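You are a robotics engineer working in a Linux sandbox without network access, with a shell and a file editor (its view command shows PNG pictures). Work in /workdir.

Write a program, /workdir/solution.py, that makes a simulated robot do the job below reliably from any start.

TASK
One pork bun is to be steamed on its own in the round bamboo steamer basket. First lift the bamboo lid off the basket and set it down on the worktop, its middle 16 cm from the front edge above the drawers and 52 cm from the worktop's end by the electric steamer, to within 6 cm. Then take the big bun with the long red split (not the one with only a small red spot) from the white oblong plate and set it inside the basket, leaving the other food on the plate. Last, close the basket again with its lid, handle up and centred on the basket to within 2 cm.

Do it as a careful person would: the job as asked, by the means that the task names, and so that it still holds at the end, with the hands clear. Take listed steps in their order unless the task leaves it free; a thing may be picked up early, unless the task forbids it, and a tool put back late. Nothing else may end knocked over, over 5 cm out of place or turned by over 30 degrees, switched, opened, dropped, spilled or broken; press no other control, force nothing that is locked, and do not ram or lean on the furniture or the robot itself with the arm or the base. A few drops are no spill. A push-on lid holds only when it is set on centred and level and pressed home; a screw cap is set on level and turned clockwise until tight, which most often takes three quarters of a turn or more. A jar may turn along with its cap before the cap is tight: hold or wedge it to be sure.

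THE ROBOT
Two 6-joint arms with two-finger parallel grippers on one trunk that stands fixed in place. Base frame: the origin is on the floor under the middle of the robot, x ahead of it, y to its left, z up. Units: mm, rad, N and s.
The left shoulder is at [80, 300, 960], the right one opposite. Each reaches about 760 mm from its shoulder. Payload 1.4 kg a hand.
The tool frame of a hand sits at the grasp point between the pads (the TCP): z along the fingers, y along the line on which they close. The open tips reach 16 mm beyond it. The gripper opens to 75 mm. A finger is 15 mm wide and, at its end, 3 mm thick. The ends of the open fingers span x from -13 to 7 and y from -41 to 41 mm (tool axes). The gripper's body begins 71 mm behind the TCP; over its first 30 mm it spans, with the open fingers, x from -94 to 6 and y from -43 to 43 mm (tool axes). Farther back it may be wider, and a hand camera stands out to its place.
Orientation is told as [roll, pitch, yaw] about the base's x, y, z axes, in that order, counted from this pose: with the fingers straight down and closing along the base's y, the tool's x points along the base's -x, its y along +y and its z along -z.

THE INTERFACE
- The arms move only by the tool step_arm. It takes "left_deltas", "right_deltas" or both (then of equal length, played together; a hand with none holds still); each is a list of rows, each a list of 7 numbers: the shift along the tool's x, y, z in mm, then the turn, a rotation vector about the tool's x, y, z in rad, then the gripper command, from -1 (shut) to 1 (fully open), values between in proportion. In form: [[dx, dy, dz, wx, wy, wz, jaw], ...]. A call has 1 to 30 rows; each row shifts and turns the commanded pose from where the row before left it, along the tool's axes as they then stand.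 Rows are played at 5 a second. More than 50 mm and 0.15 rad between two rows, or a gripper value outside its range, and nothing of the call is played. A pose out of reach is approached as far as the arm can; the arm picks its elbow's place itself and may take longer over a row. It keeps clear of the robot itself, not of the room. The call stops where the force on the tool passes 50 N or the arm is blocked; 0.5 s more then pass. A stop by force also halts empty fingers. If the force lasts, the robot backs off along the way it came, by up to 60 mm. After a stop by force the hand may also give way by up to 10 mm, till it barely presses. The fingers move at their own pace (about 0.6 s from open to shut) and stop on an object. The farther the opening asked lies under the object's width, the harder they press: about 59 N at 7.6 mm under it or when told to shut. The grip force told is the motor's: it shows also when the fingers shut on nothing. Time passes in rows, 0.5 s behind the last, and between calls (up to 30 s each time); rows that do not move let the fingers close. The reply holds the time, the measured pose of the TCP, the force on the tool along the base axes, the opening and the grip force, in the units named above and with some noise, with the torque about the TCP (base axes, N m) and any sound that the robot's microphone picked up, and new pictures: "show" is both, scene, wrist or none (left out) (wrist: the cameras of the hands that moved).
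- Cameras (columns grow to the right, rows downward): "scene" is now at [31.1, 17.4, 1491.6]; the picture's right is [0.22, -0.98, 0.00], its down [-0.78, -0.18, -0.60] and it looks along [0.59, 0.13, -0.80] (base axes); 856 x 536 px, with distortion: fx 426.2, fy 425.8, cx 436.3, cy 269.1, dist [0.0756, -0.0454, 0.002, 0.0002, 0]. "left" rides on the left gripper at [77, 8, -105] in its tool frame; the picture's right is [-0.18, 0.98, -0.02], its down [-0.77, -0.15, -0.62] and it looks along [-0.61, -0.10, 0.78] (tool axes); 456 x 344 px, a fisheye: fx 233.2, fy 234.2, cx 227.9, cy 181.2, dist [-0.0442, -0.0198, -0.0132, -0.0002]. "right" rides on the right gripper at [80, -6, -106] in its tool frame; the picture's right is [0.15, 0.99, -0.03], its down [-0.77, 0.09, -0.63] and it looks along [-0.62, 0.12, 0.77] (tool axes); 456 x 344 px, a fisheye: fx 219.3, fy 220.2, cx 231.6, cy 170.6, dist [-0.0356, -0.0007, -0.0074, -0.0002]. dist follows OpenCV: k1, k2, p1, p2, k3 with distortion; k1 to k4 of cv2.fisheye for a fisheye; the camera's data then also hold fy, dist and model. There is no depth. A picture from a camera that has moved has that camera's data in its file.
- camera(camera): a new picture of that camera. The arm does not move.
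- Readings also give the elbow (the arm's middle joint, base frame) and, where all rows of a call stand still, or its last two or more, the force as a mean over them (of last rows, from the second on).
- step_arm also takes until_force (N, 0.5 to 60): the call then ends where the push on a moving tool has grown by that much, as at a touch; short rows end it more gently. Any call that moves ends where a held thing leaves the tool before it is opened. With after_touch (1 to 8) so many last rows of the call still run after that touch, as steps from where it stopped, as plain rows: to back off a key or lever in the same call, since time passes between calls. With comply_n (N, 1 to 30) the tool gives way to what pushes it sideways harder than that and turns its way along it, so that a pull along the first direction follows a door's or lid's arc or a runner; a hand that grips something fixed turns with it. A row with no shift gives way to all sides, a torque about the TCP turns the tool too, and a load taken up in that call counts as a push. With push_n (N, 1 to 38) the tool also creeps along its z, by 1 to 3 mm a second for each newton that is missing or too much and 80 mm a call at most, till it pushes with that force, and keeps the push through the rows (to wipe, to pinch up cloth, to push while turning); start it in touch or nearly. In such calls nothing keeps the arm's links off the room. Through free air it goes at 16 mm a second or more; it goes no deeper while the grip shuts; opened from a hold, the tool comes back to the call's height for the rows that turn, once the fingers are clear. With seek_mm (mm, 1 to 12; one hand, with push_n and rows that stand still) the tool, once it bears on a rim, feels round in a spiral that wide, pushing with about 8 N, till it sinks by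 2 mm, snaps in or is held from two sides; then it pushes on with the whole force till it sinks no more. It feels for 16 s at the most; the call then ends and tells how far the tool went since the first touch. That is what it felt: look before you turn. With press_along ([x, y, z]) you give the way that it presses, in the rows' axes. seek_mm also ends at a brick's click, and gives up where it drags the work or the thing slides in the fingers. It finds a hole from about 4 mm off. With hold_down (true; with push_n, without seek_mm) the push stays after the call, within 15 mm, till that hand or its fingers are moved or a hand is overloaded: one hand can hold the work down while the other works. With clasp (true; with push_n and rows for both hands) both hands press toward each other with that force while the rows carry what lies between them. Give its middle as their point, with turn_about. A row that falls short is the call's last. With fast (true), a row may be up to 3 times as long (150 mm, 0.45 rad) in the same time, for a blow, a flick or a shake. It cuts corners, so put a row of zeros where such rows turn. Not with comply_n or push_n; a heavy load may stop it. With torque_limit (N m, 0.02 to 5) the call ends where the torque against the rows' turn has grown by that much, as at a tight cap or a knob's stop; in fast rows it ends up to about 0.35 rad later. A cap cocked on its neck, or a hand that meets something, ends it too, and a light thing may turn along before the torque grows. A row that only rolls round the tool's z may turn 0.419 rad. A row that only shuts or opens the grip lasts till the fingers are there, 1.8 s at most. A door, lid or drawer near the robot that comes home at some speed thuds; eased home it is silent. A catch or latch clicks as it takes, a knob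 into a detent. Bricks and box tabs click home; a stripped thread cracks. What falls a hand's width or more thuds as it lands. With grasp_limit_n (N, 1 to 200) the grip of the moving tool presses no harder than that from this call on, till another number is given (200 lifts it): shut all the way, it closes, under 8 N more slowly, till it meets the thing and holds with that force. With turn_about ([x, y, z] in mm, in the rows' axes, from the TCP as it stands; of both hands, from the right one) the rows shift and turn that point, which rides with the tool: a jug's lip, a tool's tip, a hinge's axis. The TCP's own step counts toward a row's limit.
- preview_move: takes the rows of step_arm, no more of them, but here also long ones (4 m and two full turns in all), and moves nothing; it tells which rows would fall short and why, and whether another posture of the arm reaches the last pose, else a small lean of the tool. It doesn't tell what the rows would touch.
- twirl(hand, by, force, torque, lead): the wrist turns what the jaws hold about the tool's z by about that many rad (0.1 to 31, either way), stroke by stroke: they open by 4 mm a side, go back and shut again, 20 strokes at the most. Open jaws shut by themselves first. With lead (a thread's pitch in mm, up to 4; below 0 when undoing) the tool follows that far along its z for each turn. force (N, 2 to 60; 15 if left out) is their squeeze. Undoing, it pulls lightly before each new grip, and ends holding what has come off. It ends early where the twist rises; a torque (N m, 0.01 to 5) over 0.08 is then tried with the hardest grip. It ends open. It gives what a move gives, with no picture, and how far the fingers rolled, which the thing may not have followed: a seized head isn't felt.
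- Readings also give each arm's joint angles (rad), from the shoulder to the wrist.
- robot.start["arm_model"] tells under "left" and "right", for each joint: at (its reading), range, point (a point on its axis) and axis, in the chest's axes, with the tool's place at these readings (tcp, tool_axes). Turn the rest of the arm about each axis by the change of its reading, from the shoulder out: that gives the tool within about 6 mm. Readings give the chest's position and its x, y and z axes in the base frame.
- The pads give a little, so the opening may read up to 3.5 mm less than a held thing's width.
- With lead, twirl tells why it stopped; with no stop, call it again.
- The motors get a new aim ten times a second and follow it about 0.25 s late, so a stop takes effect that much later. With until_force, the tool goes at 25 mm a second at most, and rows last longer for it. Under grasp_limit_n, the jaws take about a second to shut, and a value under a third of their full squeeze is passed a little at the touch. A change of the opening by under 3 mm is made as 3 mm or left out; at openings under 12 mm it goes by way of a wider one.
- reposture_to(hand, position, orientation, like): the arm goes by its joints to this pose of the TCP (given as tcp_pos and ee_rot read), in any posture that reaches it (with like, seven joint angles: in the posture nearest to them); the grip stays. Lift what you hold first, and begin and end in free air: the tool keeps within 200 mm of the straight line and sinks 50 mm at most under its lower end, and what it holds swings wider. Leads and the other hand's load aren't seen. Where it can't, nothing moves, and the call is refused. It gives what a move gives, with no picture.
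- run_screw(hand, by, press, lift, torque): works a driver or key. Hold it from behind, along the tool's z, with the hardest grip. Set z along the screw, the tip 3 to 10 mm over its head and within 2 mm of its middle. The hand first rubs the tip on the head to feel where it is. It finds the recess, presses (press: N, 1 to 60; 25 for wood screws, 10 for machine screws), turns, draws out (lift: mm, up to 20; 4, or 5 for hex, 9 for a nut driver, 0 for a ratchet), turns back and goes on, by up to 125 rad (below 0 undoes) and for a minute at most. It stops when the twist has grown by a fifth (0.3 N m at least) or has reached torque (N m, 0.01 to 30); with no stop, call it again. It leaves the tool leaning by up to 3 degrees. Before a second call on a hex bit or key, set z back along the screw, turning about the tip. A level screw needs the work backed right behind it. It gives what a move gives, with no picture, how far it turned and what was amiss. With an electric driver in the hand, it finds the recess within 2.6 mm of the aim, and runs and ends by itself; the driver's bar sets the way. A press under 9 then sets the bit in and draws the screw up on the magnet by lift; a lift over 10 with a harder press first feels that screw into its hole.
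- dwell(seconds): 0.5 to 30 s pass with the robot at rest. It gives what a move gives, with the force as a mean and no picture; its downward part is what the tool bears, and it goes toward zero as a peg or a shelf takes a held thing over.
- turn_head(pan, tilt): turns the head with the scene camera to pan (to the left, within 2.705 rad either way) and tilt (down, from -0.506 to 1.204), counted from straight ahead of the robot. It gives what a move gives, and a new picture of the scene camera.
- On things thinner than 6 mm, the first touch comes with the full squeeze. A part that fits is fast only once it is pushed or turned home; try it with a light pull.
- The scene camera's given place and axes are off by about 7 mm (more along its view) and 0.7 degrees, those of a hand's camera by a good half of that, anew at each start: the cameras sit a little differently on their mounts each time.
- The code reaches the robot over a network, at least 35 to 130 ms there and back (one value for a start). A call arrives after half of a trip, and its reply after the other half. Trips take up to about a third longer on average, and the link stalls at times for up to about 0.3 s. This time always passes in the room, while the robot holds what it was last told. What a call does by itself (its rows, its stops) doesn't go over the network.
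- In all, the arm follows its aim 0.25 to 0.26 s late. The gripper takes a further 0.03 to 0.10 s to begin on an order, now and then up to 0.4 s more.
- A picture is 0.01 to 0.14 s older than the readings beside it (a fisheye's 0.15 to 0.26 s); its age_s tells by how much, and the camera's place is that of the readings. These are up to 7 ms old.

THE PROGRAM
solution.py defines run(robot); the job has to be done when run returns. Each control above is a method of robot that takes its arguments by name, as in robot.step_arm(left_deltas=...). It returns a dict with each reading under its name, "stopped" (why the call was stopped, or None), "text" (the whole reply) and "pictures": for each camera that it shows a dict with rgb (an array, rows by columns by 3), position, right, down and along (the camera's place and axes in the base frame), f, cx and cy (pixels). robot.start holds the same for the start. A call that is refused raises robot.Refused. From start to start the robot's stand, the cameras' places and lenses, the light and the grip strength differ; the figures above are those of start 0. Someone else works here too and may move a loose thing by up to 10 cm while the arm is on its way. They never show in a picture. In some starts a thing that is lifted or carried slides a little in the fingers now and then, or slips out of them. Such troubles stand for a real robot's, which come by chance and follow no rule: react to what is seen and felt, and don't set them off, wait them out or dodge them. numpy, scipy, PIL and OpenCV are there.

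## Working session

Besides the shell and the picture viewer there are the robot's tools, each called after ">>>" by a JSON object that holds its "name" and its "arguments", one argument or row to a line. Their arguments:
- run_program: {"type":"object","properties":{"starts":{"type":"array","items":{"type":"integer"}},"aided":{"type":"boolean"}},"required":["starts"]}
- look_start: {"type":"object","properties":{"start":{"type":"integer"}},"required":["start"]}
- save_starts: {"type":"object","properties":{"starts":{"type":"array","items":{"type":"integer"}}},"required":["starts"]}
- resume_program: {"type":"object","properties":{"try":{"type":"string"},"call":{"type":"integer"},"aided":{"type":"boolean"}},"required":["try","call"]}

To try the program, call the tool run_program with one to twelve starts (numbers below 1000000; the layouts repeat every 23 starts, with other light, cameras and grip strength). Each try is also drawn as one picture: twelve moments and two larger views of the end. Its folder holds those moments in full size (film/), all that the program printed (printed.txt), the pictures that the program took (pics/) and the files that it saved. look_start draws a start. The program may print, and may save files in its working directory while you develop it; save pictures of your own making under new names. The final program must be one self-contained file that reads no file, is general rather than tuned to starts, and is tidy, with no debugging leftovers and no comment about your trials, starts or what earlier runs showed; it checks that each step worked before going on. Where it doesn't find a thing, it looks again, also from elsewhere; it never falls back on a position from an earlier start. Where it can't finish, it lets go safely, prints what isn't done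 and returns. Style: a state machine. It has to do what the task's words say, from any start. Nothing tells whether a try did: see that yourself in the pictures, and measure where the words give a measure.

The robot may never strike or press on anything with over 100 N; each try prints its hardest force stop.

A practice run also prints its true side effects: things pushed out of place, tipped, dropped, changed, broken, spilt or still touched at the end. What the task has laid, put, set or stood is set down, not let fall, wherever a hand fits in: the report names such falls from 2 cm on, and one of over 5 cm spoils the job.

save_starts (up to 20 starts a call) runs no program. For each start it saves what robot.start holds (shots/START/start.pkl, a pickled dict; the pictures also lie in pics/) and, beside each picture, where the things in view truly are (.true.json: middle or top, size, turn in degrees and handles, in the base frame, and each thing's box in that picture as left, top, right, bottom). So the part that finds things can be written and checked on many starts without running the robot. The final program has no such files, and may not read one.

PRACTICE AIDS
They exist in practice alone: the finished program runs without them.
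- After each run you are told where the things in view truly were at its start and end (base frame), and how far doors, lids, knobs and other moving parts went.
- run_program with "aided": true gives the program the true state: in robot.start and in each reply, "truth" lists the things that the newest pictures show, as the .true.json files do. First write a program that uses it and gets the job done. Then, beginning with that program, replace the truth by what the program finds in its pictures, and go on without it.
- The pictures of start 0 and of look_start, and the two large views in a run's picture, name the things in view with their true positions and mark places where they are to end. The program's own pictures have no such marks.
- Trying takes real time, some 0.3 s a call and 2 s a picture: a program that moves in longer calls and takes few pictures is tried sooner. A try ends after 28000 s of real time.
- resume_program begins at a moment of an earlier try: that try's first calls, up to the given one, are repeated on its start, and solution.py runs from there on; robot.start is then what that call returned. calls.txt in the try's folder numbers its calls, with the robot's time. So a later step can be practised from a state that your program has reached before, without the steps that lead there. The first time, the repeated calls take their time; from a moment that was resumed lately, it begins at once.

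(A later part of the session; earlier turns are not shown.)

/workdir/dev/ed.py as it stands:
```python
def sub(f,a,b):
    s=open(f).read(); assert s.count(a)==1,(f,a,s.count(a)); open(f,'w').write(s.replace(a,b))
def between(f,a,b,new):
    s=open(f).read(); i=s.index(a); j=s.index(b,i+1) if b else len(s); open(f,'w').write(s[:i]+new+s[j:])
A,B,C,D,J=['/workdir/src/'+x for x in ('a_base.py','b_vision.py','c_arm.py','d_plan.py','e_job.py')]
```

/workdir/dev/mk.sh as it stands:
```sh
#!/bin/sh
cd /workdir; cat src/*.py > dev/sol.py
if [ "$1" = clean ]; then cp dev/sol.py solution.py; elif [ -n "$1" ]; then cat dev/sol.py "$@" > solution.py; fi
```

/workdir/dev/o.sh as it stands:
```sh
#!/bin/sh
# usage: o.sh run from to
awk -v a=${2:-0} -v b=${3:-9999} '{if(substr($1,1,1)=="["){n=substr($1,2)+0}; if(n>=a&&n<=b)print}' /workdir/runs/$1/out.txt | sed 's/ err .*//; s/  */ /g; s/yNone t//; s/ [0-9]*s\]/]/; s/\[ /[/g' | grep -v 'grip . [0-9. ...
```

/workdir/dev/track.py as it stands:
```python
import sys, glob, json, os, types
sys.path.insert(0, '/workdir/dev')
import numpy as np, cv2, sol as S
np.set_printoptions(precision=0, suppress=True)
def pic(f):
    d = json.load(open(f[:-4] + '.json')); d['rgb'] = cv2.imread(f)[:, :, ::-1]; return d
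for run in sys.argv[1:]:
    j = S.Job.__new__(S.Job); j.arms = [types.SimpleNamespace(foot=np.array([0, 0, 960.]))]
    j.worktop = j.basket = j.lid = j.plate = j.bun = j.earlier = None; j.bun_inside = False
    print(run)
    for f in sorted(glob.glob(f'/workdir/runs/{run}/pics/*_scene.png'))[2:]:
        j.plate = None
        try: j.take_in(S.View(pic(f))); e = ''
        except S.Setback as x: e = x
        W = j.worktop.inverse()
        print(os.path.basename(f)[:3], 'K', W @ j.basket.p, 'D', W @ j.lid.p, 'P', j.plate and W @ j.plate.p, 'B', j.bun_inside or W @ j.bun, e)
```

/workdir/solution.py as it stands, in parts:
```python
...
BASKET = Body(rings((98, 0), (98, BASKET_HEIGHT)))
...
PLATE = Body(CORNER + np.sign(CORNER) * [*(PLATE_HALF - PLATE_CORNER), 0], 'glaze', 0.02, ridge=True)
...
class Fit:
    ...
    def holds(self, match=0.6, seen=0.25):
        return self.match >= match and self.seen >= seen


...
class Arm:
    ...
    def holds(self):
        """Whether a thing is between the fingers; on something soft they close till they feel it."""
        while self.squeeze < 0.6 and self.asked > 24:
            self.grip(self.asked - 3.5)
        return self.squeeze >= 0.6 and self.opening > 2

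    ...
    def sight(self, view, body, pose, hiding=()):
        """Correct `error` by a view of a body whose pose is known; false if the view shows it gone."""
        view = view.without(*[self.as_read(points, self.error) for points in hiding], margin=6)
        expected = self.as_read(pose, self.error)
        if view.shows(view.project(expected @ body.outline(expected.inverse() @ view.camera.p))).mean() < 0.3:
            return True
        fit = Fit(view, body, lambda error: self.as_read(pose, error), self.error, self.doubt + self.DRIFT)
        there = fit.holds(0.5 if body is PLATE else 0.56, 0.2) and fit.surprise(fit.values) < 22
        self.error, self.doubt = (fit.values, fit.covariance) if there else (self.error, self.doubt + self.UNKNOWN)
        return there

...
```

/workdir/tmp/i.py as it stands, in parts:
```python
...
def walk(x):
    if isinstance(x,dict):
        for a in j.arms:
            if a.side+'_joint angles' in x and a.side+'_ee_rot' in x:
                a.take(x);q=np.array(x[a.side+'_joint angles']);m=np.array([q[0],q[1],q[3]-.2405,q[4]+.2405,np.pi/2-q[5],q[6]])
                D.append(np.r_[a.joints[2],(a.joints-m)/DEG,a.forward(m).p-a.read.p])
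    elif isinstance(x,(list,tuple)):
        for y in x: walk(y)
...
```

View /workdir/tmp/a.png

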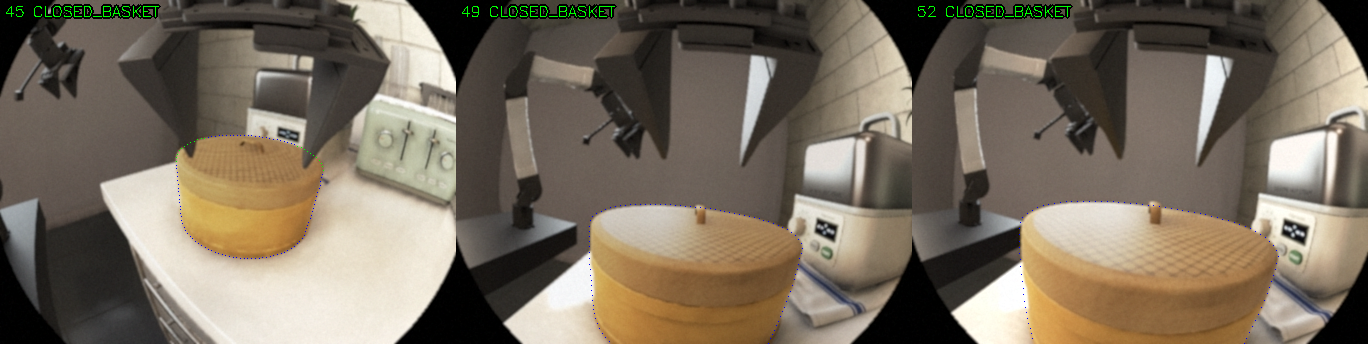

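```bash
cd /workdir && for b in BASKET CLOSED_BASKET LID PLATE; do echo "$b: $(grep -h "sight . $b " runs/03[5-9]*/out.txt runs/04*/out.txt 2>/dev/null | awk '{print $7 ($6=="False"?"F":"")}' | sort -n | head -22 | tr '\n' ' ') n=$(grep -h "sight . $b " runs/03[5-9]*/out.txt runs/04*/out.txt 2>/dev/null| wc -l)"; done
for r in runs/048*; do echo $r $(sed -n '/SEAT_LID/,/TAKE_PLATE/p' $r/out.txt | grep touch | awk '{print $NF}' | tr -d ']' | tr '\n' ' '); done
dev/o.sh 048_start215 100 260 | grep -v "sight . [A-Z_]* True" | cut -c1-170
```

```text
BASKET: 0.08F 0.11F 0.12F 0.20F 0.39F 0.46F 0.60 0.71 0.71 0.71 0.75 0.79 0.83 0.83 0.84 0.86 0.86 0.87 0.88 0.88 0.88 0.89  n=259
CLOSED_BASKET: 0.61 0.63 0.79 0.81 0.81 0.82 0.82 0.82 0.83 0.83 0.84 0.85 0.85 0.85 0.86 0.86 0.86 0.86 0.87 0.87 0.88 0.88  n=122
LID: 0.84 0.89 0.90 0.91 0.91 0.92 0.93 0.93 0.94 0.95 0.95 0.95 0.95 0.96 0.96 0.96 0.96 0.97 0.97 0.97 0.97 0.97  n=70
PLATE: 0.57 0.60 0.62 0.63 0.65 0.68 0.69 0.69 0.70 0.70 0.71 0.72 0.72 0.74 0.74 0.74 0.75 0.75 0.75 0.75 0.75 0.76  n=184
runs/048_start209
runs/048_start213 3.9
runs/048_start214 0.1
runs/048_start215 -0.7 6.2 6.7 5.4 3.8
runs/048_start216 -2.1
runs/048_start217 -1.1
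runs/048_start218 1.5
runs/048_start219
runs/048_start220 -0.9
runs/048_start221 6.8 4.7 6.5 0.7
runs/048_start222 -0.6
runs/048_start223 -3.1
[101] grip r 48 47.8 1.1
[103] PLACE_BUN
[107] sight r BASKET False 0.39 0.58 chi 5.2 d [5.1 -9.8 -2.2]
place_bun: the basket is not seen where it was
[107] RECOVER
[108] grip r 44.5 43.6 1.4
[111] settle r [-0.7 1. -3.3] slack 71
[119] basket [102.2 -252.5 0. ] lid [157.3 -516.5 0. ] [-0. 0.] strap -42 plate [156.8 -772.4] 0.5 bun [125.9 -726.5 6. ]
[119] TAKE_BUN
[119] plan_bun_move left m -94 take m-94 y-45 l54 leave m14 y-26 l36
[119] plan_bun_move right m 20 take m48 y5 l30 leave m14 y49 l36
[122] plan_bun_move right m 20 take m48 y5 l30 leave m14 y49 l36
[136] grip r 48 47.2 0.8
[138] PLACE_BUN
[149] grip r 62.0 62.2 0.1
[154] basket [102.2 -252.5 0. ] lid [157.4 -516.6 0. ] [-0. 0.] strap -42 plate [156.9 -772.4] 0.5 bun True
[154] TAKE_LID
[154] plan_lid_move left m 25 take m25 y-42 l50 leave m43 y-26 l50
[154] plan_lid_move right m 21 take m49 y-42 l50 leave m21 y49 l50
[157] mount l [0. 0. 0.] ['0.68', '0.53']
[157] plan_lid_move left m 22 take m22 y-42 l50 leave m44 y-26 l50
[158] grip l 50 50.0 0.1
[174] touch l None [2.6 -2.4 0.6]
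[176] grip l 0 7.6 42.2
[177] SEAT_LID
[178] !! step_arm stopped in row 5 (left hand): the held thing left the tool; the commanded pose is now the measured one []
seat_lid: stopped in row 5 (left hand): the held thing left the tool; the commanded pose is now the measured one
[178] RECOVER
[179] grip l 15.0 15.0 0.1
[183] basket [102.2 -252.6 0. ] lid [146.4 -499.8 0. ] [-0. 0.] strap -38 plate [156.8 -772.5] 0.6 bun True
[183] TAKE_LID
[183] plan_lid_move left m 38 take m38 y-38 l50 leave m44 y-26 l50
[183] plan_lid_move right m 21 take m55 y-38 l50 leave m21 y49 l50
[186] plan_lid_move right m 25 take m57 y-38 l52 leave m25 y49 l52
[187] grip r 50 51.0 0.1
[199] touch r None [0.5 -0.2 -0.7]
[201] grip r 0 7.6 42.7
[202] SEAT_LID
[206] grip l 14 13.8 0.1
[209] watch 0.76 0.70 guess [-0.8 0.2 99.1] seen [-4. -5.6 95.8] [-0. 0.] true 
[214] watch 0.88 0.43 guess [-0.3 -0.8 83.3] seen [1.6 -1.6 86.1] [-1.8 -2.8] true 
[218] watch 0.84 0.42 guess [-0.7 0.3 82.1] seen [-1.9 1.4 82.7] [-0.4 0.4] true 
[223] touch r None [0.9 0.7 6.2]
[225] watch 0.88 0.41 guess [1.4 0.9 69.7] seen [2.6 -0.2 68.2] [-0.8 -1.9] true 
[232] watch 0.94 0.42 guess [2.9 -0.9 83.4] seen [1.8 -0.1 82.5] [1.8 3.5] true 
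[239] touch r None [2.2 1.2 6.7]
[241] watch 0.92 0.42 guess [6.2 0.3 70.2] seen [6.4 0.2 73. ] [-0.5 -2.5] true 
[248] watch 0.83 0.44 guess [-2.5 1.1 82.1] seen [-1.6 -0.5 81. ] [-0.6 0.7] true 
[252] watch 0.83 0.44 guess [-2.9 1.4 82.2] seen [-3.1 1.5 79.8] [1.7 2.2] true 
[259] touch r None [1. 0.8 5.4]
```

```bash
cd /workdir/dev && python3 - <<'E'
from ed import *
sub(C, "fit.holds(0.5 if body is PLATE else 0.56, 0.2)", "fit.holds(0.55 if body is BASKET else 0.5, 0.2)")
E
cd .. && dev/mk.sh clean && python3 -m py_compile solution.py && awk 'length>120' solution.py; wc -l solution.py; python3 -m pyflakes solution.py 2>&1 | head; python3 - <<'E'
import re, ast, collections
s = open('/workdir/solution.py').read()
t = ast.parse(s)
names = collections.Counter(re.findall(r'[A-Za-z_][A-Za-z_0-9]*', s))
defs = set()
for n in ast.walk(t):
    if isinstance(n, (ast.FunctionDef, ast.ClassDef)): defs.add(n.name)
    if isinstance(n, ast.Name) and isinstance(n.ctx, ast.Store): defs.add(n.id)
    if isinstance(n, ast.Attribute) and isinstance(n.ctx, ast.Store): defs.add(n.attr)
    if isinstance(n, ast.arg): defs.add(n.arg)
    if isinstance(n, ast.alias): defs.add(n.asname or n.name)
print('used once:', [d for d in defs if names[d] < 2])
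for f in ast.walk(t):
    if isinstance(f, ast.FunctionDef):
        loads = {n.id for n in ast.walk(f) if isinstance(n, ast.Name) and isinstance(n.ctx, ast.Load)}
        st = {n.id for n in ast.walk(f) if isinstance(n, ast.Name) and isinstance(n.ctx, ast.Store)} | {a.arg for a in f.args.args}
        if st - loads - {'_', 'self'}: print(f.name, st - loads - {'_', 'self'})
print(re.findall(r'open\(|pickle|imwrite|truth|\.load\(', s))
E
cp solution.py tmp/solution_v2.py
```

```text
1268 solution.py
python3.13: No module named pyflakes
used once: ['__add__', '__matmul__']
[]
```

>>> {"name": "run_program", "arguments": {
  "starts": [300,301,302,303,304,305,306,307,308,309,310,311]
}}

```text
start 300: the program ran to its end; ended at 363 s after 208 calls; force stops 0; side effects: none; picture: runs/049_start300/film.png
truly, at the start (base frame, mm): bamboo basket lid middle [517.0, 130.0, 995.0], turned -91.0 degrees; front worktop strip top [479.0, -450.0, 906.0], turned -91.0 degrees; split pork bun middle [691.0, -17.0, 929.0]; bamboo steamer top [517.0, 130.0, 922.0], turned -91.0 degrees; bamboo steamer middle [517.0, 130.0, 942.0], turned -91.0 degrees; top middle unit pan drawer middle [588.0, -453.0, 776.0], slid to 0.0 (shut 0.0, open 475.0); top left unit drawer middle [603.0, 96.0, 777.0], slid to 0.0 (shut 0.0, open 475.0); shumai dumpling middle [690.0, -132.0, 923.0]; steamer timer knob middle [700.0, 250.0, 980.0], turned to 0.0 degrees (shut 0.0, open 270.0); keep-warm button middle [706.0, 197.0, 962.0], slid to -0.0 (shut 0.0, open 2.0); shumai dumpling middle [691.0, -91.0, 924.0]; start button middle [705.0, 162.0, 962.0], slid to -0.0 (shut 0.0, open 2.0); shumai dumpling middle [718.0, -141.0, 923.0]; second left unit drawer middle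 [603.0, 96.0, 635.0], slid to 0.0 (shut 0.0, open 475.0); shumai dumpling middle [721.0, -104.0, 925.0]
truly, at the end (base frame, mm): bamboo basket lid middle [519.0, 131.0, 995.0], turned -20.0 degrees; front worktop strip top [479.0, -450.0, 906.0], turned -91.0 degrees; bamboo steamer middle [517.0, 130.0, 942.0], turned -91.0 degrees; top middle unit pan drawer middle [588.0, -453.0, 776.0], slid to 0.0 (shut 0.0, open 475.0)
truly, parts that move: top middle unit pan drawer slides from 0 (shut) to 475 (open) mm: 0 at the start, 0 to 0 on the way, 0 at the end; top left unit drawer slides from 0 (shut) to 475 (open) mm: 0 at the start, 0 to 0 on the way, 0 at the end; steamer timer knob turns from 0 (shut) to 270 (open) degrees: 0 at the start, 0 to 0 on the way, 0 at the end; keep-warm button slides from 0 (shut) to 2 (open) mm: -0 at the start, -0 to -0 on the way, -0 at the end; start button slides from 0 (shut) to 2 (open) mm: -0 at the start, -0 to -0 on the way, -0 at the end; second left unit drawer slides from 0 (shut) to 475 (open) mm: 0 at the start, 0 to 0 on the way, 0 at the end; left browning dial turns from 0 (shut) to 240 (open) degrees: 48 at the start, 48 to 48 on the way, 48 at the end; left stop button slides from 0 (shut) to 2 (open) mm: -0 at the start, -0 to -0 on the way, -0 at the end
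Done: the split bun is in the basket and the lid is on.

start 301: the program ran to its end; ended at 335 s after 193 calls; force stops 0; side effects: none; picture: runs/049_start301/film.png
truly, at the start (base frame, mm): bamboo basket lid middle [570.0, 140.0, 985.0], turned -86.0 degrees; split pork bun middle [759.0, 12.0, 919.0]; bamboo steamer middle [570.0, 140.0, 932.0], turned -86.0 degrees; top middle unit pan drawer middle [701.0, -432.0, 765.0], slid to 0.0 (shut 0.0, open 475.0); top left unit drawer middle [660.0, 116.0, 766.0], slid to 0.0 (shut 0.0, open 475.0); shumai dumpling middle [769.0, -103.0, 913.0]; shumai dumpling middle [766.0, -62.0, 913.0]; steamer timer knob middle [741.0, 278.0, 969.0], turned to 0.0 degrees (shut 0.0, open 270.0); shumai dumpling middle [798.0, -109.0, 913.0]
truly, at the end (base frame, mm): bamboo basket lid middle [572.0, 139.0, 985.0], turned -20.0 degrees; front worktop strip top [591.0, -440.0, 896.0], turned -86.0 degrees; bamboo steamer middle [571.0, 140.0, 932.0], turned -85.0 degrees
truly, parts that move: top middle unit pan drawer slides from 0 (shut) to 475 (open) mm: 0 at the start, 0 to 0 on the way, 0 at the end; top left unit drawer slides from 0 (shut) to 475 (open) mm: 0 at the start, 0 to 0 on the way, 0 at the end; steamer timer knob turns from 0 (shut) to 270 (open) degrees: 0 at the start, 0 to 0 on the way, 0 at the end; start button slides from 0 (shut) to 2 (open) mm: -0 at the start, -0 to -0 on the way, -0 at the end; keep-warm button slides from 0 (shut) to 2 (open) mm: -0 at the start, -0 to -0 on the way, -0 at the end; left browning dial turns from 0 (shut) to 240 (open) degrees: 48 at the start, 48 to 48 on the way, 48 at the end; left stop button slides from 0 (shut) to 2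 (open) mm: -0 at the start, -0 to -0 on the way, -0 at the end; left reheat button slides from 0 (shut) to 2 (open) mm: -0 at the start, -0 to -0 on the way, -0 at the end
Done: the split bun is in the basket and the lid is on.

start 302: the program ran to its end; ended at 333 s after 189 calls; force stops 0; side effects: none; picture: runs/049_start302/film.png
truly, at the start (base frame, mm): bamboo basket lid middle [480.0, 105.0, 990.0], turned -89.0 degrees; front worktop strip top [463.0, -475.0, 902.0], turned -89.0 degrees; split pork bun middle [660.0, -36.0, 925.0]; bamboo steamer middle [480.0, 105.0, 937.0], turned -89.0 degrees; steamer timer knob middle [659.0, 231.0, 975.0], turned to 0.0 degrees (shut 0.0, open 270.0); keep-warm button middle [667.0, 179.0, 957.0], slid to -0.0 (shut 0.0, open 2.0); start button middle [667.0, 144.0, 957.0], slid to -0.0 (shut 0.0, open 2.0); top middle unit pan drawer middle [573.0, -475.0, 771.0], slid to 0.0 (shut 0.0, open 475.0); top left unit drawer middle [568.0, 75.0, 772.0], slid to 0.0 (shut 0.0, open 475.0)
truly, at the end (base frame, mm): bamboo basket lid middle [477.0, 105.0, 990.0], turned -24.0 degrees; front worktop strip top [463.0, -475.0, 902.0], turned -89.0 degrees; bamboo steamer middle [476.0, 105.0, 937.0], turned -90.0 degrees; top middle unit pan drawer middle [573.0, -475.0, 771.0], slid to 0.0 (shut 0.0, open 475.0)
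truly, parts that move: steamer timer knob turns from 0 (shut) to 270 (open) degrees: 0 at the start, 0 to 0 on the way, 0 at the end; keep-warm button slides from 0 (shut) to 2 (open) mm: -0 at the start, -0 to -0 on the way, -0 at the end; start button slides from 0 (shut) to 2 (open) mm: -0 at the start, -0 to -0 on the way, -0 at the end; top middle unit pan drawer slides from 0 (shut) to 475 (open) mm: 0 at the start, 0 to 0 on the way, 0 at the end; top left unit drawer slides from 0 (shut) to 475 (open) mm: 0 at the start, 0 to 0 on the way, 0 at the end; left browning dial turns from 0 (shut) to 240 (open) degrees: 48 at the start, 48 to 48 on the way, 48 at the end; left stop button slides from 0 (shut) to 2 (open) mm: -0 at the start, -0 to -0 on the way, -0 at the end; right browning dial turns from 0 (shut) to 240 (open) degrees: 48 at the start, 48 to 48 on the way, 48 at the end
Done: the split bun is in the basket and the lid is on.

start 303: the program ran to its end; ended at 335 s after 197 calls; force stops 0; side effects: none; picture: runs/049_start303/film.png
truly, at the start (base frame, mm): bamboo basket lid middle [553.0, 107.0, 984.0], turned -95.0 degrees; front worktop strip top [476.0, -468.0, 895.0], turned -95.0 degrees; split pork bun middle [717.0, -51.0, 918.0]; bamboo steamer middle [553.0, 107.0, 930.0], turned -95.0 degrees; top middle unit pan drawer middle [585.0, -479.0, 764.0], slid to 0.0 (shut 0.0, open 475.0); top left unit drawer middle [638.0, 68.0, 765.0], slid to 0.0 (shut 0.0, open 475.0); shumai dumpling middle [708.0, -165.0, 912.0]; shumai dumpling middle [712.0, -124.0, 912.0]
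truly, at the end (base frame, mm): bamboo basket lid middle [555.0, 108.0, 984.0], turned -22.0 degrees; front worktop strip top [476.0, -468.0, 895.0], turned -95.0 degrees; bamboo steamer middle [553.0, 107.0, 930.0], turned -95.0 degrees; top middle unit pan drawer middle [585.0, -479.0, 764.0], slid to 0.0 (shut 0.0, open 475.0)
truly, parts that move: top middle unit pan drawer slides from 0 (shut) to 475 (open) mm: 0 at the start, 0 to 0 on the way, 0 at the end; top left unit drawer slides from 0 (shut) to 475 (open) mm: 0 at the start, 0 to 0 on the way, 0 at the end; steamer timer knob turns from 0 (shut) to 270 (open) degrees: 0 at the start, 0 to 0 on the way, 0 at the end; start button slides from 0 (shut) to 2 (open) mm: -0 at the start, -0 to -0 on the way, -0 at the end; keep-warm button slides from 0 (shut) to 2 (open) mm: -0 at the start, -0 to -0 on the way, -0 at the end; left browning dial turns from 0 (shut) to 240 (open) degrees: 48 at the start, 48 to 48 on the way, 48 at the end; left stop button slides from 0 (shut) to 2 (open) mm: -0 at the start, -0 to -0 on the way, -0 at the end; right browning dial turns from 0 (shut) to 240 (open) degrees: 48 at the start, 48 to 48 on the way, 48 at the end
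Done: the split bun is in the basket and the lid is on.

start 304: the program ran to its end; ended at 328 s after 201 calls; force stops 0; side effects: none; picture: runs/049_start304/film.png
truly, at the start (base frame, mm): bamboo basket lid middle [485.0, 83.0, 982.0], turned -88.0 degrees; front worktop strip top [484.0, -497.0, 893.0], turned -88.0 degrees; split pork bun middle [668.0, -52.0, 915.0]; bamboo steamer top [485.0, 83.0, 909.0], turned -88.0 degrees; bamboo steamer middle [485.0, 83.0, 928.0], turned -88.0 degrees; steamer timer knob middle [660.0, 215.0, 966.0], turned to 0.0 degrees (shut 0.0, open 270.0); shumai dumpling middle [674.0, -167.0, 910.0]; keep-warm button middle [670.0, 162.0, 948.0], slid to -0.0 (shut 0.0, open 2.0); shumai dumpling middle [672.0, -126.0, 910.0]; top middle unit pan drawer middle [594.0, -494.0, 762.0], slid to 0.0 (shut 0.0, open 475.0); shumai dumpling middle [703.0, -174.0, 909.0]; start button middle [671.0, 127.0, 948.0], slid to -0.0 (shut 0.0, open 2.0); shumai dumpling middle [704.0, -137.0, 911.0]; baking paper middle [702.0, -121.0, 899.0], its own corners [[643.0, -47.0, 900.0], [655.0, -202.0, 904.0], [760.0, -195.0, 902.0], [749.0, -40.0, 899.0]], 100% lying open; shumai dumpling middle [695.0, -104.0, 910.0]; top left unit drawer middle [573.0, 56.0, 763.0], slid to 0.0 (shut 0.0, open 475.0)
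truly, at the end (base frame, mm): bamboo basket lid middle [487.0, 84.0, 982.0], turned -138.0 degrees; front worktop strip top [484.0, -497.0, 893.0], turned -88.0 degrees; bamboo steamer middle [485.0, 83.0, 928.0], turned -88.0 degrees; top middle unit pan drawer middle [594.0, -494.0, 762.0], slid to 0.0 (shut 0.0, open 475.0)
truly, parts that move: steamer timer knob turns from 0 (shut) to 270 (open) degrees: 0 at the start, 0 to 0 on the way, 0 at the end; keep-warm button slides from 0 (shut) to 2 (open) mm: -0 at the start, -0 to -0 on the way, -0 at the end; top middle unit pan drawer slides from 0 (shut) to 475 (open) mm: 0 at the start, 0 to 0 on the way, 0 at the end; start button slides from 0 (shut) to 2 (open) mm: -0 at the start, -0 to -0 on the way, -0 at the end; top left unit drawer slides from 0 (shut) to 475 (open) mm: 0 at the start, 0 to 0 on the way, 0 at the end; left browning dial turns from 0 (shut) to 240 (open) degrees: 48 at the start, 48 to 48 on the way, 48 at the end; left reheat button slides from 0 (shut) to 2 (open) mm: -0 at the start, -0 to -0 on the way, -0 at the end; left frozen button slides from 0 (shut) to 2 (open) mm: -0 at the start, -0 to -0 on the way, -0 at the end
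Done: the split bun is in the basket and the lid is on.

start 305: the program ran to its end; ended at 379 s after 226 calls; force stops 0; side effects: none; picture: runs/049_start305/film.png
truly, at the start (base frame, mm): bamboo basket lid middle [589.0, 172.0, 996.0], turned -84.0 degrees; front worktop strip top [627.0, -407.0, 907.0], turned -84.0 degrees; split pork bun middle [782.0, 49.0, 929.0]; bamboo steamer top [589.0, 172.0, 923.0], turned -84.0 degrees; bamboo steamer middle [589.0, 172.0, 942.0], turned -84.0 degrees; top middle unit pan drawer middle [736.0, -397.0, 776.0], slid to 0.0 (shut 0.0, open 475.0); top left unit drawer middle [679.0, 151.0, 777.0], slid to 0.0 (shut 0.0, open 475.0)
truly, at the end (base frame, mm): bamboo basket lid middle [589.0, 171.0, 996.0], turned -13.0 degrees; front worktop strip top [627.0, -407.0, 907.0], turned -84.0 degrees; bamboo steamer middle [587.0, 171.0, 942.0], turned -83.0 degrees
truly, parts that move: top middle unit pan drawer slides from 0 (shut) to 475 (open) mm: 0 at the start, 0 to 0 on the way, 0 at the end; top left unit drawer slides from 0 (shut) to 475 (open) mm: 0 at the start, 0 to 0 on the way, 0 at the end; start button slides from 0 (shut) to 2 (open) mm: -0 at the start, -0 to -0 on the way, -0 at the end; keep-warm button slides from 0 (shut) to 2 (open) mm: -0 at the start, -0 to -0 on the way, -0 at the end; steamer timer knob turns from 0 (shut) to 270 (open) degrees: 0 at the start, 0 to 0 on the way, 0 at the end; left browning dial turns from 0 (shut) to 240 (open) degrees: 48 at the start, 48 to 48 on the way, 48 at the end; left stop button slides from 0 (shut) to 2 (open) mm: -0 at the start, -0 to -0 on the way, -0 at the end; left reheat button slides from 0 (shut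) to 2 (open) mm: -0 at the start, -0 to -0 on the way, -0 at the end
seat_lid: stopped in row 7 (left hand): the held thing left the tool; the commanded pose is now the measured one
Done: the split bun is in the basket and the lid is on.

start 306: the program ran to its end; ended at 404 s after 241 calls; force stops 0; side effects: none; picture: runs/049_start306/film.png
truly, at the start (base frame, mm): bamboo basket lid middle [504.0, 73.0, 993.0], turned -87.0 degrees; front worktop strip top [510.0, -507.0, 904.0], turned -87.0 degrees; split pork bun middle [689.0, -60.0, 927.0]; bamboo steamer top [504.0, 73.0, 920.0], turned -87.0 degrees; bamboo steamer middle [504.0, 73.0, 939.0], turned -87.0 degrees; steamer timer knob middle [678.0, 206.0, 977.0], turned to 0.0 degrees (shut 0.0, open 270.0); top middle unit pan drawer middle [620.0, -503.0, 773.0], slid to 0.0 (shut 0.0, open 475.0); keep-warm button middle [688.0, 154.0, 959.0], slid to -0.0 (shut 0.0, open 2.0); shumai dumpling middle [696.0, -175.0, 921.0]; shumai dumpling middle [694.0, -134.0, 921.0]; start button middle [689.0, 119.0, 959.0], slid to -0.0 (shut 0.0, open 2.0); shumai dumpling middle [725.0, -182.0, 920.0]; top left unit drawer middle [593.0, 46.0, 774.0], slid to 0.0 (shut 0.0, open 475.0); shumai dumpling middle [726.0, -145.0, 922.0]; baking paper middle [724.0, -129.0, 910.0], its own corners [[664.0, -56.0, 912.0], [678.0, -210.0, 916.0], [783.0, -202.0, 914.0], [770.0, -47.0, 910.0]], 100% lying open
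truly, at the end (base frame, mm): bamboo basket lid middle [474.0, 155.0, 993.0], turned -133.0 degrees; front worktop strip top [510.0, -507.0, 904.0], turned -87.0 degrees; split pork bun middle [472.0, 158.0, 936.0]; bamboo steamer middle [472.0, 153.0, 939.0], turned -88.0 degrees
truly, parts that move: steamer timer knob turns from 0 (shut) to 270 (open) degrees: 0 at the start, 0 to 0 on the way, 0 at the end; top middle unit pan drawer slides from 0 (shut) to 475 (open) mm: 0 at the start, 0 to 0 on the way, 0 at the end; keep-warm button slides from 0 (shut) to 2 (open) mm: -0 at the start, -0 to -0 on the way, -0 at the end; start button slides from 0 (shut) to 2 (open) mm: -0 at the start, -0 to -0 on the way, -0 at the end; top left unit drawer slides from 0 (shut) to 475 (open) mm: 0 at the start, 0 to 0 on the way, 0 at the end; left browning dial turns from 0 (shut) to 240 (open) degrees: 48 at the start, 48 to 48 on the way, 48 at the end; left stop button slides from 0 (shut) to 2 (open) mm: -0 at the start, -0 to -0 on the way, -0 at the end; left reheat button slides from 0 (shut) to 2 (open) mm: -0 at the start, -0 to -0 on the way, -0 at the end
place_bun: the basket is not seen where it was
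Done: the split bun is in the basket and the lid is on.

start 307: the program ran to its end; ended at 342 s after 194 calls; force stops 0; side effects: none; picture: runs/049_start307/film.png
truly, at the start (base frame, mm): bamboo basket lid middle [488.0, 135.0, 991.0], turned -86.0 degrees; front worktop strip top [508.0, -445.0, 902.0], turned -86.0 degrees; split pork bun middle [676.0, 6.0, 924.0]; bamboo steamer top [488.0, 135.0, 918.0], turned -86.0 degrees; bamboo steamer middle [488.0, 135.0, 938.0], turned -86.0 degrees; top middle unit pan drawer middle [617.0, -438.0, 771.0], slid to 0.0 (shut 0.0, open 475.0); shumai dumpling middle [686.0, -108.0, 919.0]; shumai dumpling middle [683.0, -67.0, 919.0]; shumai dumpling middle [715.0, -114.0, 918.0]
truly, at the end (base frame, mm): bamboo basket lid middle [490.0, 135.0, 991.0], turned -21.0 degrees; front worktop strip top [508.0, -445.0, 902.0], turned -86.0 degrees; bamboo steamer middle [488.0, 135.0, 938.0], turned -86.0 degrees
truly, parts that move: top middle unit pan drawer slides from 0 (shut) to 475 (open) mm: 0 at the start, 0 to 0 on the way, 0 at the end; start button slides from 0 (shut) to 2 (open) mm: -0 at the start, -0 to -0 on the way, -0 at the end; top left unit drawer slides from 0 (shut) to 475 (open) mm: 0 at the start, 0 to 0 on the way, 0 at the end; keep-warm button slides from 0 (shut) to 2 (open) mm: -0 at the start, -0 to -0 on the way, -0 at the end; steamer timer knob turns from 0 (shut) to 270 (open) degrees: 0 at the start, 0 to 0 on the way, 0 at the end; left browning dial turns from 0 (shut) to 240 (open) degrees: 48 at the start, 48 to 48 on the way, 48 at the end; left stop button slides from 0 (shut) to 2 (open) mm: -0 at the start, -0 to -0 on the way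, -0 at the end; right stop button slides from 0 (shut) to 2 (open) mm: -0 at the start, -0 to -0 on the way, -0 at the end
Done: the split bun is in the basket and the lid is on.

start 308: the program ran to its end; ended at 371 s after 215 calls; force stops 0; side effects: none; picture: runs/049_start308/film.png
truly, at the start (base frame, mm): bamboo basket lid middle [483.0, 142.0, 979.0], turned -84.0 degrees; front worktop strip top [516.0, -437.0, 890.0], turned -84.0 degrees; split pork bun middle [675.0, 18.0, 913.0]; bamboo steamer top [483.0, 142.0, 906.0], turned -84.0 degrees; bamboo steamer middle [483.0, 142.0, 926.0], turned -84.0 degrees; top middle unit pan drawer middle [625.0, -427.0, 760.0], slid to 0.0 (shut 0.0, open 475.0); shumai dumpling middle [687.0, -96.0, 908.0]; shumai dumpling middle [683.0, -55.0, 908.0]
truly, at the end (base frame, mm): bamboo basket lid middle [488.0, 143.0, 979.0], turned -20.0 degrees; front worktop strip top [516.0, -437.0, 890.0], turned -84.0 degrees; bamboo steamer middle [484.0, 142.0, 926.0], turned -85.0 degrees
truly, parts that move: top middle unit pan drawer slides from 0 (shut) to 475 (open) mm: 0 at the start, 0 to 0 on the way, 0 at the end; start button slides from 0 (shut) to 2 (open) mm: -0 at the start, -0 to -0 on the way, -0 at the end; top left unit drawer slides from 0 (shut) to 475 (open) mm: 0 at the start, 0 to 0 on the way, 0 at the end; keep-warm button slides from 0 (shut) to 2 (open) mm: -0 at the start, -0 to -0 on the way, -0 at the end; steamer timer knob turns from 0 (shut) to 270 (open) degrees: 0 at the start, 0 to 0 on the way, 0 at the end; left browning dial turns from 0 (shut) to 240 (open) degrees: 48 at the start, 48 to 48 on the way, 48 at the end; right stop button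 slides from 0 (shut) to 2 (open) mm: -0 at the start, -0 to -0 on the way, -0 at the end; left reheat button slides from 0 (shut) to 2 (open) mm: -0 at the start, -0 to -0 on the way, -0 at the end
Done: the split bun is in the basket and the lid is on.

start 309: the program ran to its end; ended at 356 s after 203 calls; force stops 0; side effects: none; picture: runs/049_start309/film.png
truly, at the start (base frame, mm): bamboo basket lid middle [542.0, 114.0, 994.0], turned -94.0 degrees; front worktop strip top [475.0, -463.0, 905.0], turned -94.0 degrees; split pork bun middle [709.0, -42.0, 928.0]; bamboo steamer middle [542.0, 114.0, 941.0], turned -94.0 degrees; top middle unit pan drawer middle [584.0, -472.0, 775.0], slid to 0.0 (shut 0.0, open 475.0); top left unit drawer middle [627.0, 76.0, 775.0], slid to 0.0 (shut 0.0, open 475.0); shumai dumpling middle [702.0, -157.0, 922.0]; shumai dumpling middle [704.0, -116.0, 923.0]; shumai dumpling middle [729.0, -167.0, 922.0]; steamer timer knob middle [732.0, 224.0, 978.0], turned to 0.0 degrees (shut 0.0, open 270.0)
truly, at the end (base frame, mm): bamboo basket lid middle [543.0, 110.0, 994.0], turned -21.0 degrees; front worktop strip top [475.0, -463.0, 905.0], turned -94.0 degrees; bamboo steamer middle [542.0, 113.0, 941.0], turned -94.0 degrees; top middle unit pan drawer middle [584.0, -472.0, 775.0], slid to 0.0 (shut 0.0, open 475.0)
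truly, parts that move: top middle unit pan drawer slides from 0 (shut) to 475 (open) mm: 0 at the start, 0 to 0 on the way, 0 at the end; top left unit drawer slides from 0 (shut) to 475 (open) mm: 0 at the start, 0 to 0 on the way, 0 at the end; steamer timer knob turns from 0 (shut) to 270 (open) degrees: 0 at the start, 0 to 0 on the way, 0 at the end; keep-warm button slides from 0 (shut) to 2 (open) mm: -0 at the start, -0 to -0 on the way, -0 at the end; start button slides from 0 (shut) to 2 (open) mm: -0 at the start, -0 to -0 on the way, -0 at the end; left browning dial turns from 0 (shut) to 240 (open) degrees: 48 at the start, 48 to 48 on the way, 48 at the end; left stop button slides from 0 (shut) to 2 (open) mm: -0 at the start, -0 to -0 on the way, -0 at the end; right stop button slides from 0 (shut) to 2 (open) mm: -0 at the start, -0 to -0 on the way, -0 at the end
Done: the split bun is in the basket and the lid is on.

start 310: the program ran to its end; ended at 506 s after 330 calls; force stops 0; side effects: none; picture: runs/049_start310/film.png
truly, at the start (base frame, mm): bamboo basket lid middle [558.0, 210.0, 998.0], turned -92.0 degrees; front worktop strip top [513.0, -369.0, 909.0], turned -92.0 degrees; split pork bun middle [730.0, 61.0, 931.0]; bamboo steamer top [558.0, 210.0, 925.0], turned -92.0 degrees; bamboo steamer middle [558.0, 210.0, 945.0], turned -92.0 degrees; top middle unit pan drawer middle [623.0, -374.0, 778.0], slid to 0.0 (shut 0.0, open 475.0); top left unit drawer middle [644.0, 176.0, 779.0], slid to 0.0 (shut 0.0, open 475.0); second left unit drawer middle [644.0, 176.0, 637.0], slid to 0.0 (shut 0.0, open 475.0); steamer timer knob middle [743.0, 328.0, 982.0], turned to 0.0 degrees (shut 0.0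, open 270.0)
truly, at the end (base frame, mm): bamboo basket lid middle [561.0, 209.0, 998.0], turned -9.0 degrees; front worktop strip top [513.0, -369.0, 909.0], turned -92.0 degrees; bamboo steamer middle [560.0, 209.0, 945.0], turned -90.0 degrees
truly, parts that move: top middle unit pan drawer slides from 0 (shut) to 475 (open) mm: 0 at the start, 0 to 0 on the way, 0 at the end; top left unit drawer slides from 0 (shut) to 475 (open) mm: 0 at the start, 0 to 0 on the way, 0 at the end; second left unit drawer slides from 0 (shut) to 475 (open) mm: 0 at the start, 0 to 0 on the way, 0 at the end; steamer timer knob turns from 0 (shut) to 270 (open) degrees: 0 at the start, 0 to 0 on the way, 0 at the end; keep-warm button slides from 0 (shut) to 2 (open) mm: -0 at the start, -0 to -0 on the way, -0 at the end; start button slides from 0 (shut) to 2 (open) mm: -0 at the start, -0 to -0 on the way, -0 at the end; left browning dial turns from 0 (shut) to 240 (open) degrees: 48 at the start, 48 to 48 on the way, 48 at the end; left stop button slides from 0 (shut) to 2 (open) mm: -0 at the start, -0 to -0 on the way, -0 at the end
seat_lid: stopped in row 7 (left hand): the held thing left the tool; the commanded pose is now the measured one
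Done: the split bun is in the basket and the lid is on.

start 311: the program ran to its end; ended at 369 s after 220 calls; force stops 0; side effects: none; picture: runs/049_start311/film.png
truly, at the start (base frame, mm): bamboo basket lid middle [628.0, -37.0, 992.0], turned -87.0 degrees; front worktop strip top [633.0, -617.0, 903.0], turned -87.0 degrees; split pork bun middle [813.0, -171.0, 926.0]; bamboo steamer middle [628.0, -37.0, 939.0], turned -87.0 degrees; top left unit drawer middle [717.0, -64.0, 773.0], slid to 0.0 (shut 0.0, open 475.0); shumai dumpling middle [819.0, -285.0, 921.0]; shumai dumpling middle [817.0, -244.0, 921.0]
truly, at the end (base frame, mm): bamboo basket lid middle [631.0, -37.0, 992.0], turned -156.0 degrees; front worktop strip top [633.0, -617.0, 903.0], turned -87.0 degrees; split pork bun middle [630.0, -33.0, 936.0]; bamboo steamer middle [628.0, -37.0, 939.0], turned -91.0 degrees
truly, parts that move: top left unit drawer slides from 0 (shut) to 475 (open) mm: 0 at the start, 0 to 0 on the way, 0 at the end; start button slides from 0 (shut) to 2 (open) mm: -0 at the start, -0 to -0 on the way, -0 at the end; keep-warm button slides from 0 (shut) to 2 (open) mm: -0 at the start, -0 to -0 on the way, -0 at the end; steamer timer knob turns from 0 (shut) to 270 (open) degrees: 0 at the start, 0 to 0 on the way, 0 at the end; right browning dial turns from 0 (shut) to 240 (open) degrees: 48 at the start, 48 to 48 on the way, 48 at the end; right stop button slides from 0 (shut) to 2 (open) mm: -0 at the start, -0 to -0 on the way, -0 at the end; top middle unit pan drawer slides from 0 (shut) to 475 (open) mm: 0 at the start, 0 to 0 on the way, 0 at the end; left browning dial turns from 0 (shut) to 240 (open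) degrees: 48 at the start, 48 to 48 on the way, 48 at the end
take_lid: the strap is not between the fingers
Done: the split bun is in the basket and the lid is on.
```

```bash
cd /workdir && OMP_NUM_THREADS=1 python3 dev/check.py 049; grep -H "left the tool" runs/0[34]*/printed.txt | cut -c1-110; for r in 305 310 311; do echo == $r; OMP_NUM_THREADS=1 python3 dev/track.py 049_start$r | cut -c1-160; done
```

```text
300 lid laid 158/518; plate off 7 mm 1 deg
301 lid laid 140/503; plate off 10 mm 1 deg
302 lid laid 158/519; plate off 13 mm -0 deg
303 lid laid 163/520; plate off 13 mm 2 deg
304 lid laid 165/519; plate off 12 mm 1 deg
305 lid laid 145/513; plate off 10 mm 1 deg
306 lid laid 161/518; plate off 6 mm 2 deg
307 lid laid 159/521; plate off 3 mm 1 deg
308 lid laid 161/519; plate off 4 mm 1 deg
309 lid laid 159/514; plate off 4 mm 0 deg
310 lid laid 160/515; plate off 4 mm 5 deg
311 lid laid 153/518; plate off 2 mm -0 deg
runs/032_start12/printed.txt:take_bun: stopped in row 1 (right hand): the held thing left the tool; the comman
runs/039_start200/printed.txt:seat_lid: stopped in row 5 (left hand): the held thing left the tool; the comman
runs/040_start206/printed.txt:take_lid: stopped in row 1 (left hand): the held thing left the tool; the comman
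runs/041_start210/printed.txt:take_lid: stopped in row 2 (left hand): the held thing left the tool; the comman
runs/048_start215/printed.txt:seat_lid: stopped in row 5 (left hand): the held thing left the tool; the comman
runs/049_start305/printed.txt:seat_lid: stopped in row 7 (left hand): the held thing left the tool; the comman
runs/049_start310/printed.txt:seat_lid: stopped in row 7 (left hand): the held thing left the tool; the comman
== 305
049_start305
010 K [ 168. -248.    0.] D [ 168. -249.   63.] P [ 377. -436.    0.] B [ 350. -391.    6.] 
053 K [ 168. -248.    0.] D [ 167. -248.   63.] P [ 164. -771.    0.] B [ 138. -726.    6.] 
098 K [ 166. -248.    0.] D [ 148. -511.    0.] P [ 164. -771.    0.] B [ 138. -726.    6.] 
140 K [ 166. -248.    0.] D [ 148. -511.    0.] P [ 164. -771.    0.] B True 
169 K [ 166. -248.    0.] D [ 151. -479.   -0.] P [ 164. -771.    0.] B True 
227 K [ 166. -248.    0.] D [ 166. -250.   63.] P [ 164. -771.    0.] B True 
262 K [ 166. -248.    0.] D [ 167. -250.   64.] P [ 371. -428.    0.] B True 
== 310
049_start310
010 K [ 164. -252.    0.] D [ 164. -252.   63.] P [ 371. -439.    0.] B [ 345. -394.    6.] 
053 K [ 163. -252.    0.] D [ 164. -252.   63.] P [ 156. -768.    0.] B [ 125. -726.    6.] 
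094 K [ 164. -252.    0.] D [ 159. -517.   -0.] P [ 156. -768.    0.] B [ 125. -726.    6.] 
131 K [ 164. -252.    0.] D [ 159. -517.    0.] P [ 156. -768.    0.] B [ 109. -477.   35.] 
174 K [ 164. -252.    0.] D [ 160. -515.    0.] P [ 156. -768.    0.] B True 
201 K [ 164. -251.    0.] D [ 167. -469.    0.] P [ 156. -768.    0.] B True 
274 K [ 165. -252.    0.] D [ 172. -249.   65.] P [ 156. -768.    0.] B True 
328 K [ 165. -252.    0.] D [ 166. -254.   63.] P [ 156. -768.    0.] B True 
369 K [ 165. -252.    0.] D [ 166. -254.   63.] P [ 372. -443.    0.] B True 
== 311
049_start311
010 K [ 174. -248.    0.] D [ 174. -247.   64.] P [ 384. -437.    0.] B [ 375. -395.    6.] 
052 K [ 174. -248.    0.] D [ 174. -247.   64.] P [ 163. -769.    0.] B [ 135. -723.    6.] 
080 K [ 175. -248.    0.] D [ 174. -247.   64.] P [ 163. -769.    0.] B [ 135. -723.    6.] 
124 K [ 174. -248.    0.] D [ 162. -516.    0.] P [ 163. -769.    0.] B [ 135. -723.    6.] 
164 K [ 174. -248.    0.] D [ 162. -516.    0.] P [ 163. -769.    0.] B True 
219 K [ 174. -249.    0.] D [ 176. -248.   63.] P [ 163. -769.    0.] B True 
254 K [ 174. -249.    0.] D [ 176. -248.   64.] P [ 382. -438.    0.] B True 
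```

```bash
cd /workdir && cat dev/probe.py; head -3 runs/049_start311/calls.txt; sed -n 44,70p runs/049_start311/calls.txt | cut -c1-150; grep -n -i "stop\|left the" runs/049_start305/calls.txt | cut -c1-200;  sed -n 118,142p runs/049_start305/calls.txt | cut -c1-150
```

```text
import numpy as np, cv2
def run(robot):
    s = robot.start
    print({k: s[k] for k in s if 'grip' in k or 'tcp' in k})
    r = robot.camera(camera='scene')
    seen = {}
    for c in ('right', 'left'):
        q = robot.camera(camera=c)
        for t in r['truth'] + q['truth']:
            if 'centre' in t and any(w in t['name'] for w in ('split', 'bamboo')): seen[t['name']] = (t['centre'], t.get('tilt'), t.get('yaw'))
    print(seen)
1 1.7 s step_arm
2 5.1 s step_arm
3 6.0 s reposture_to
44 84.9 s camera
45 88.3 s step_arm
46 91.8 s step_arm
47 92.8 s step_arm
48 93.0 s camera
49 94.2 s step_arm
50 95.2 s step_arm
51 95.3 s camera
52 97.6 s step_arm
53 98.4 s step_arm
54 99.2 s step_arm
55 100.2 s step_arm
56 101.0 s step_arm
57 101.8 s step_arm
58 104.0 s step_arm
59 105.5 s step_arm
60 106.9 s step_arm
61 108.0 s step_arm
62 112.4 s step_arm
63 113.2 s reposture_to
64 113.4 s camera
65 121.6 s step_arm
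66 122.7 s step_arm
67 122.8 s camera
68 125.2 s step_arm
69 128.9 s step_arm
70 129.9 s step_arm
118 207.3 s camera
119 209.4 s step_arm
120 211.6 s step_arm
121 212.6 s step_arm
122 212.8 s camera
123 214.4 s step_arm
124 215.4 s step_arm
125 215.5 s camera
126 217.5 s step_arm
127 218.3 s step_arm
128 219.2 s step_arm
129 220.0 s step_arm
130 220.8 s step_arm
131 221.6 s step_arm
132 222.5 s step_arm
133 224.7 s step_arm
134 225.9 s step_arm
135 226.9 s step_arm
136 229.5 s step_arm
137 230.9 s step_arm
138 232.4 s step_arm
139 237.4 s step_arm
140 238.2 s reposture_to
141 238.4 s camera
142 244.9 s step_arm
```

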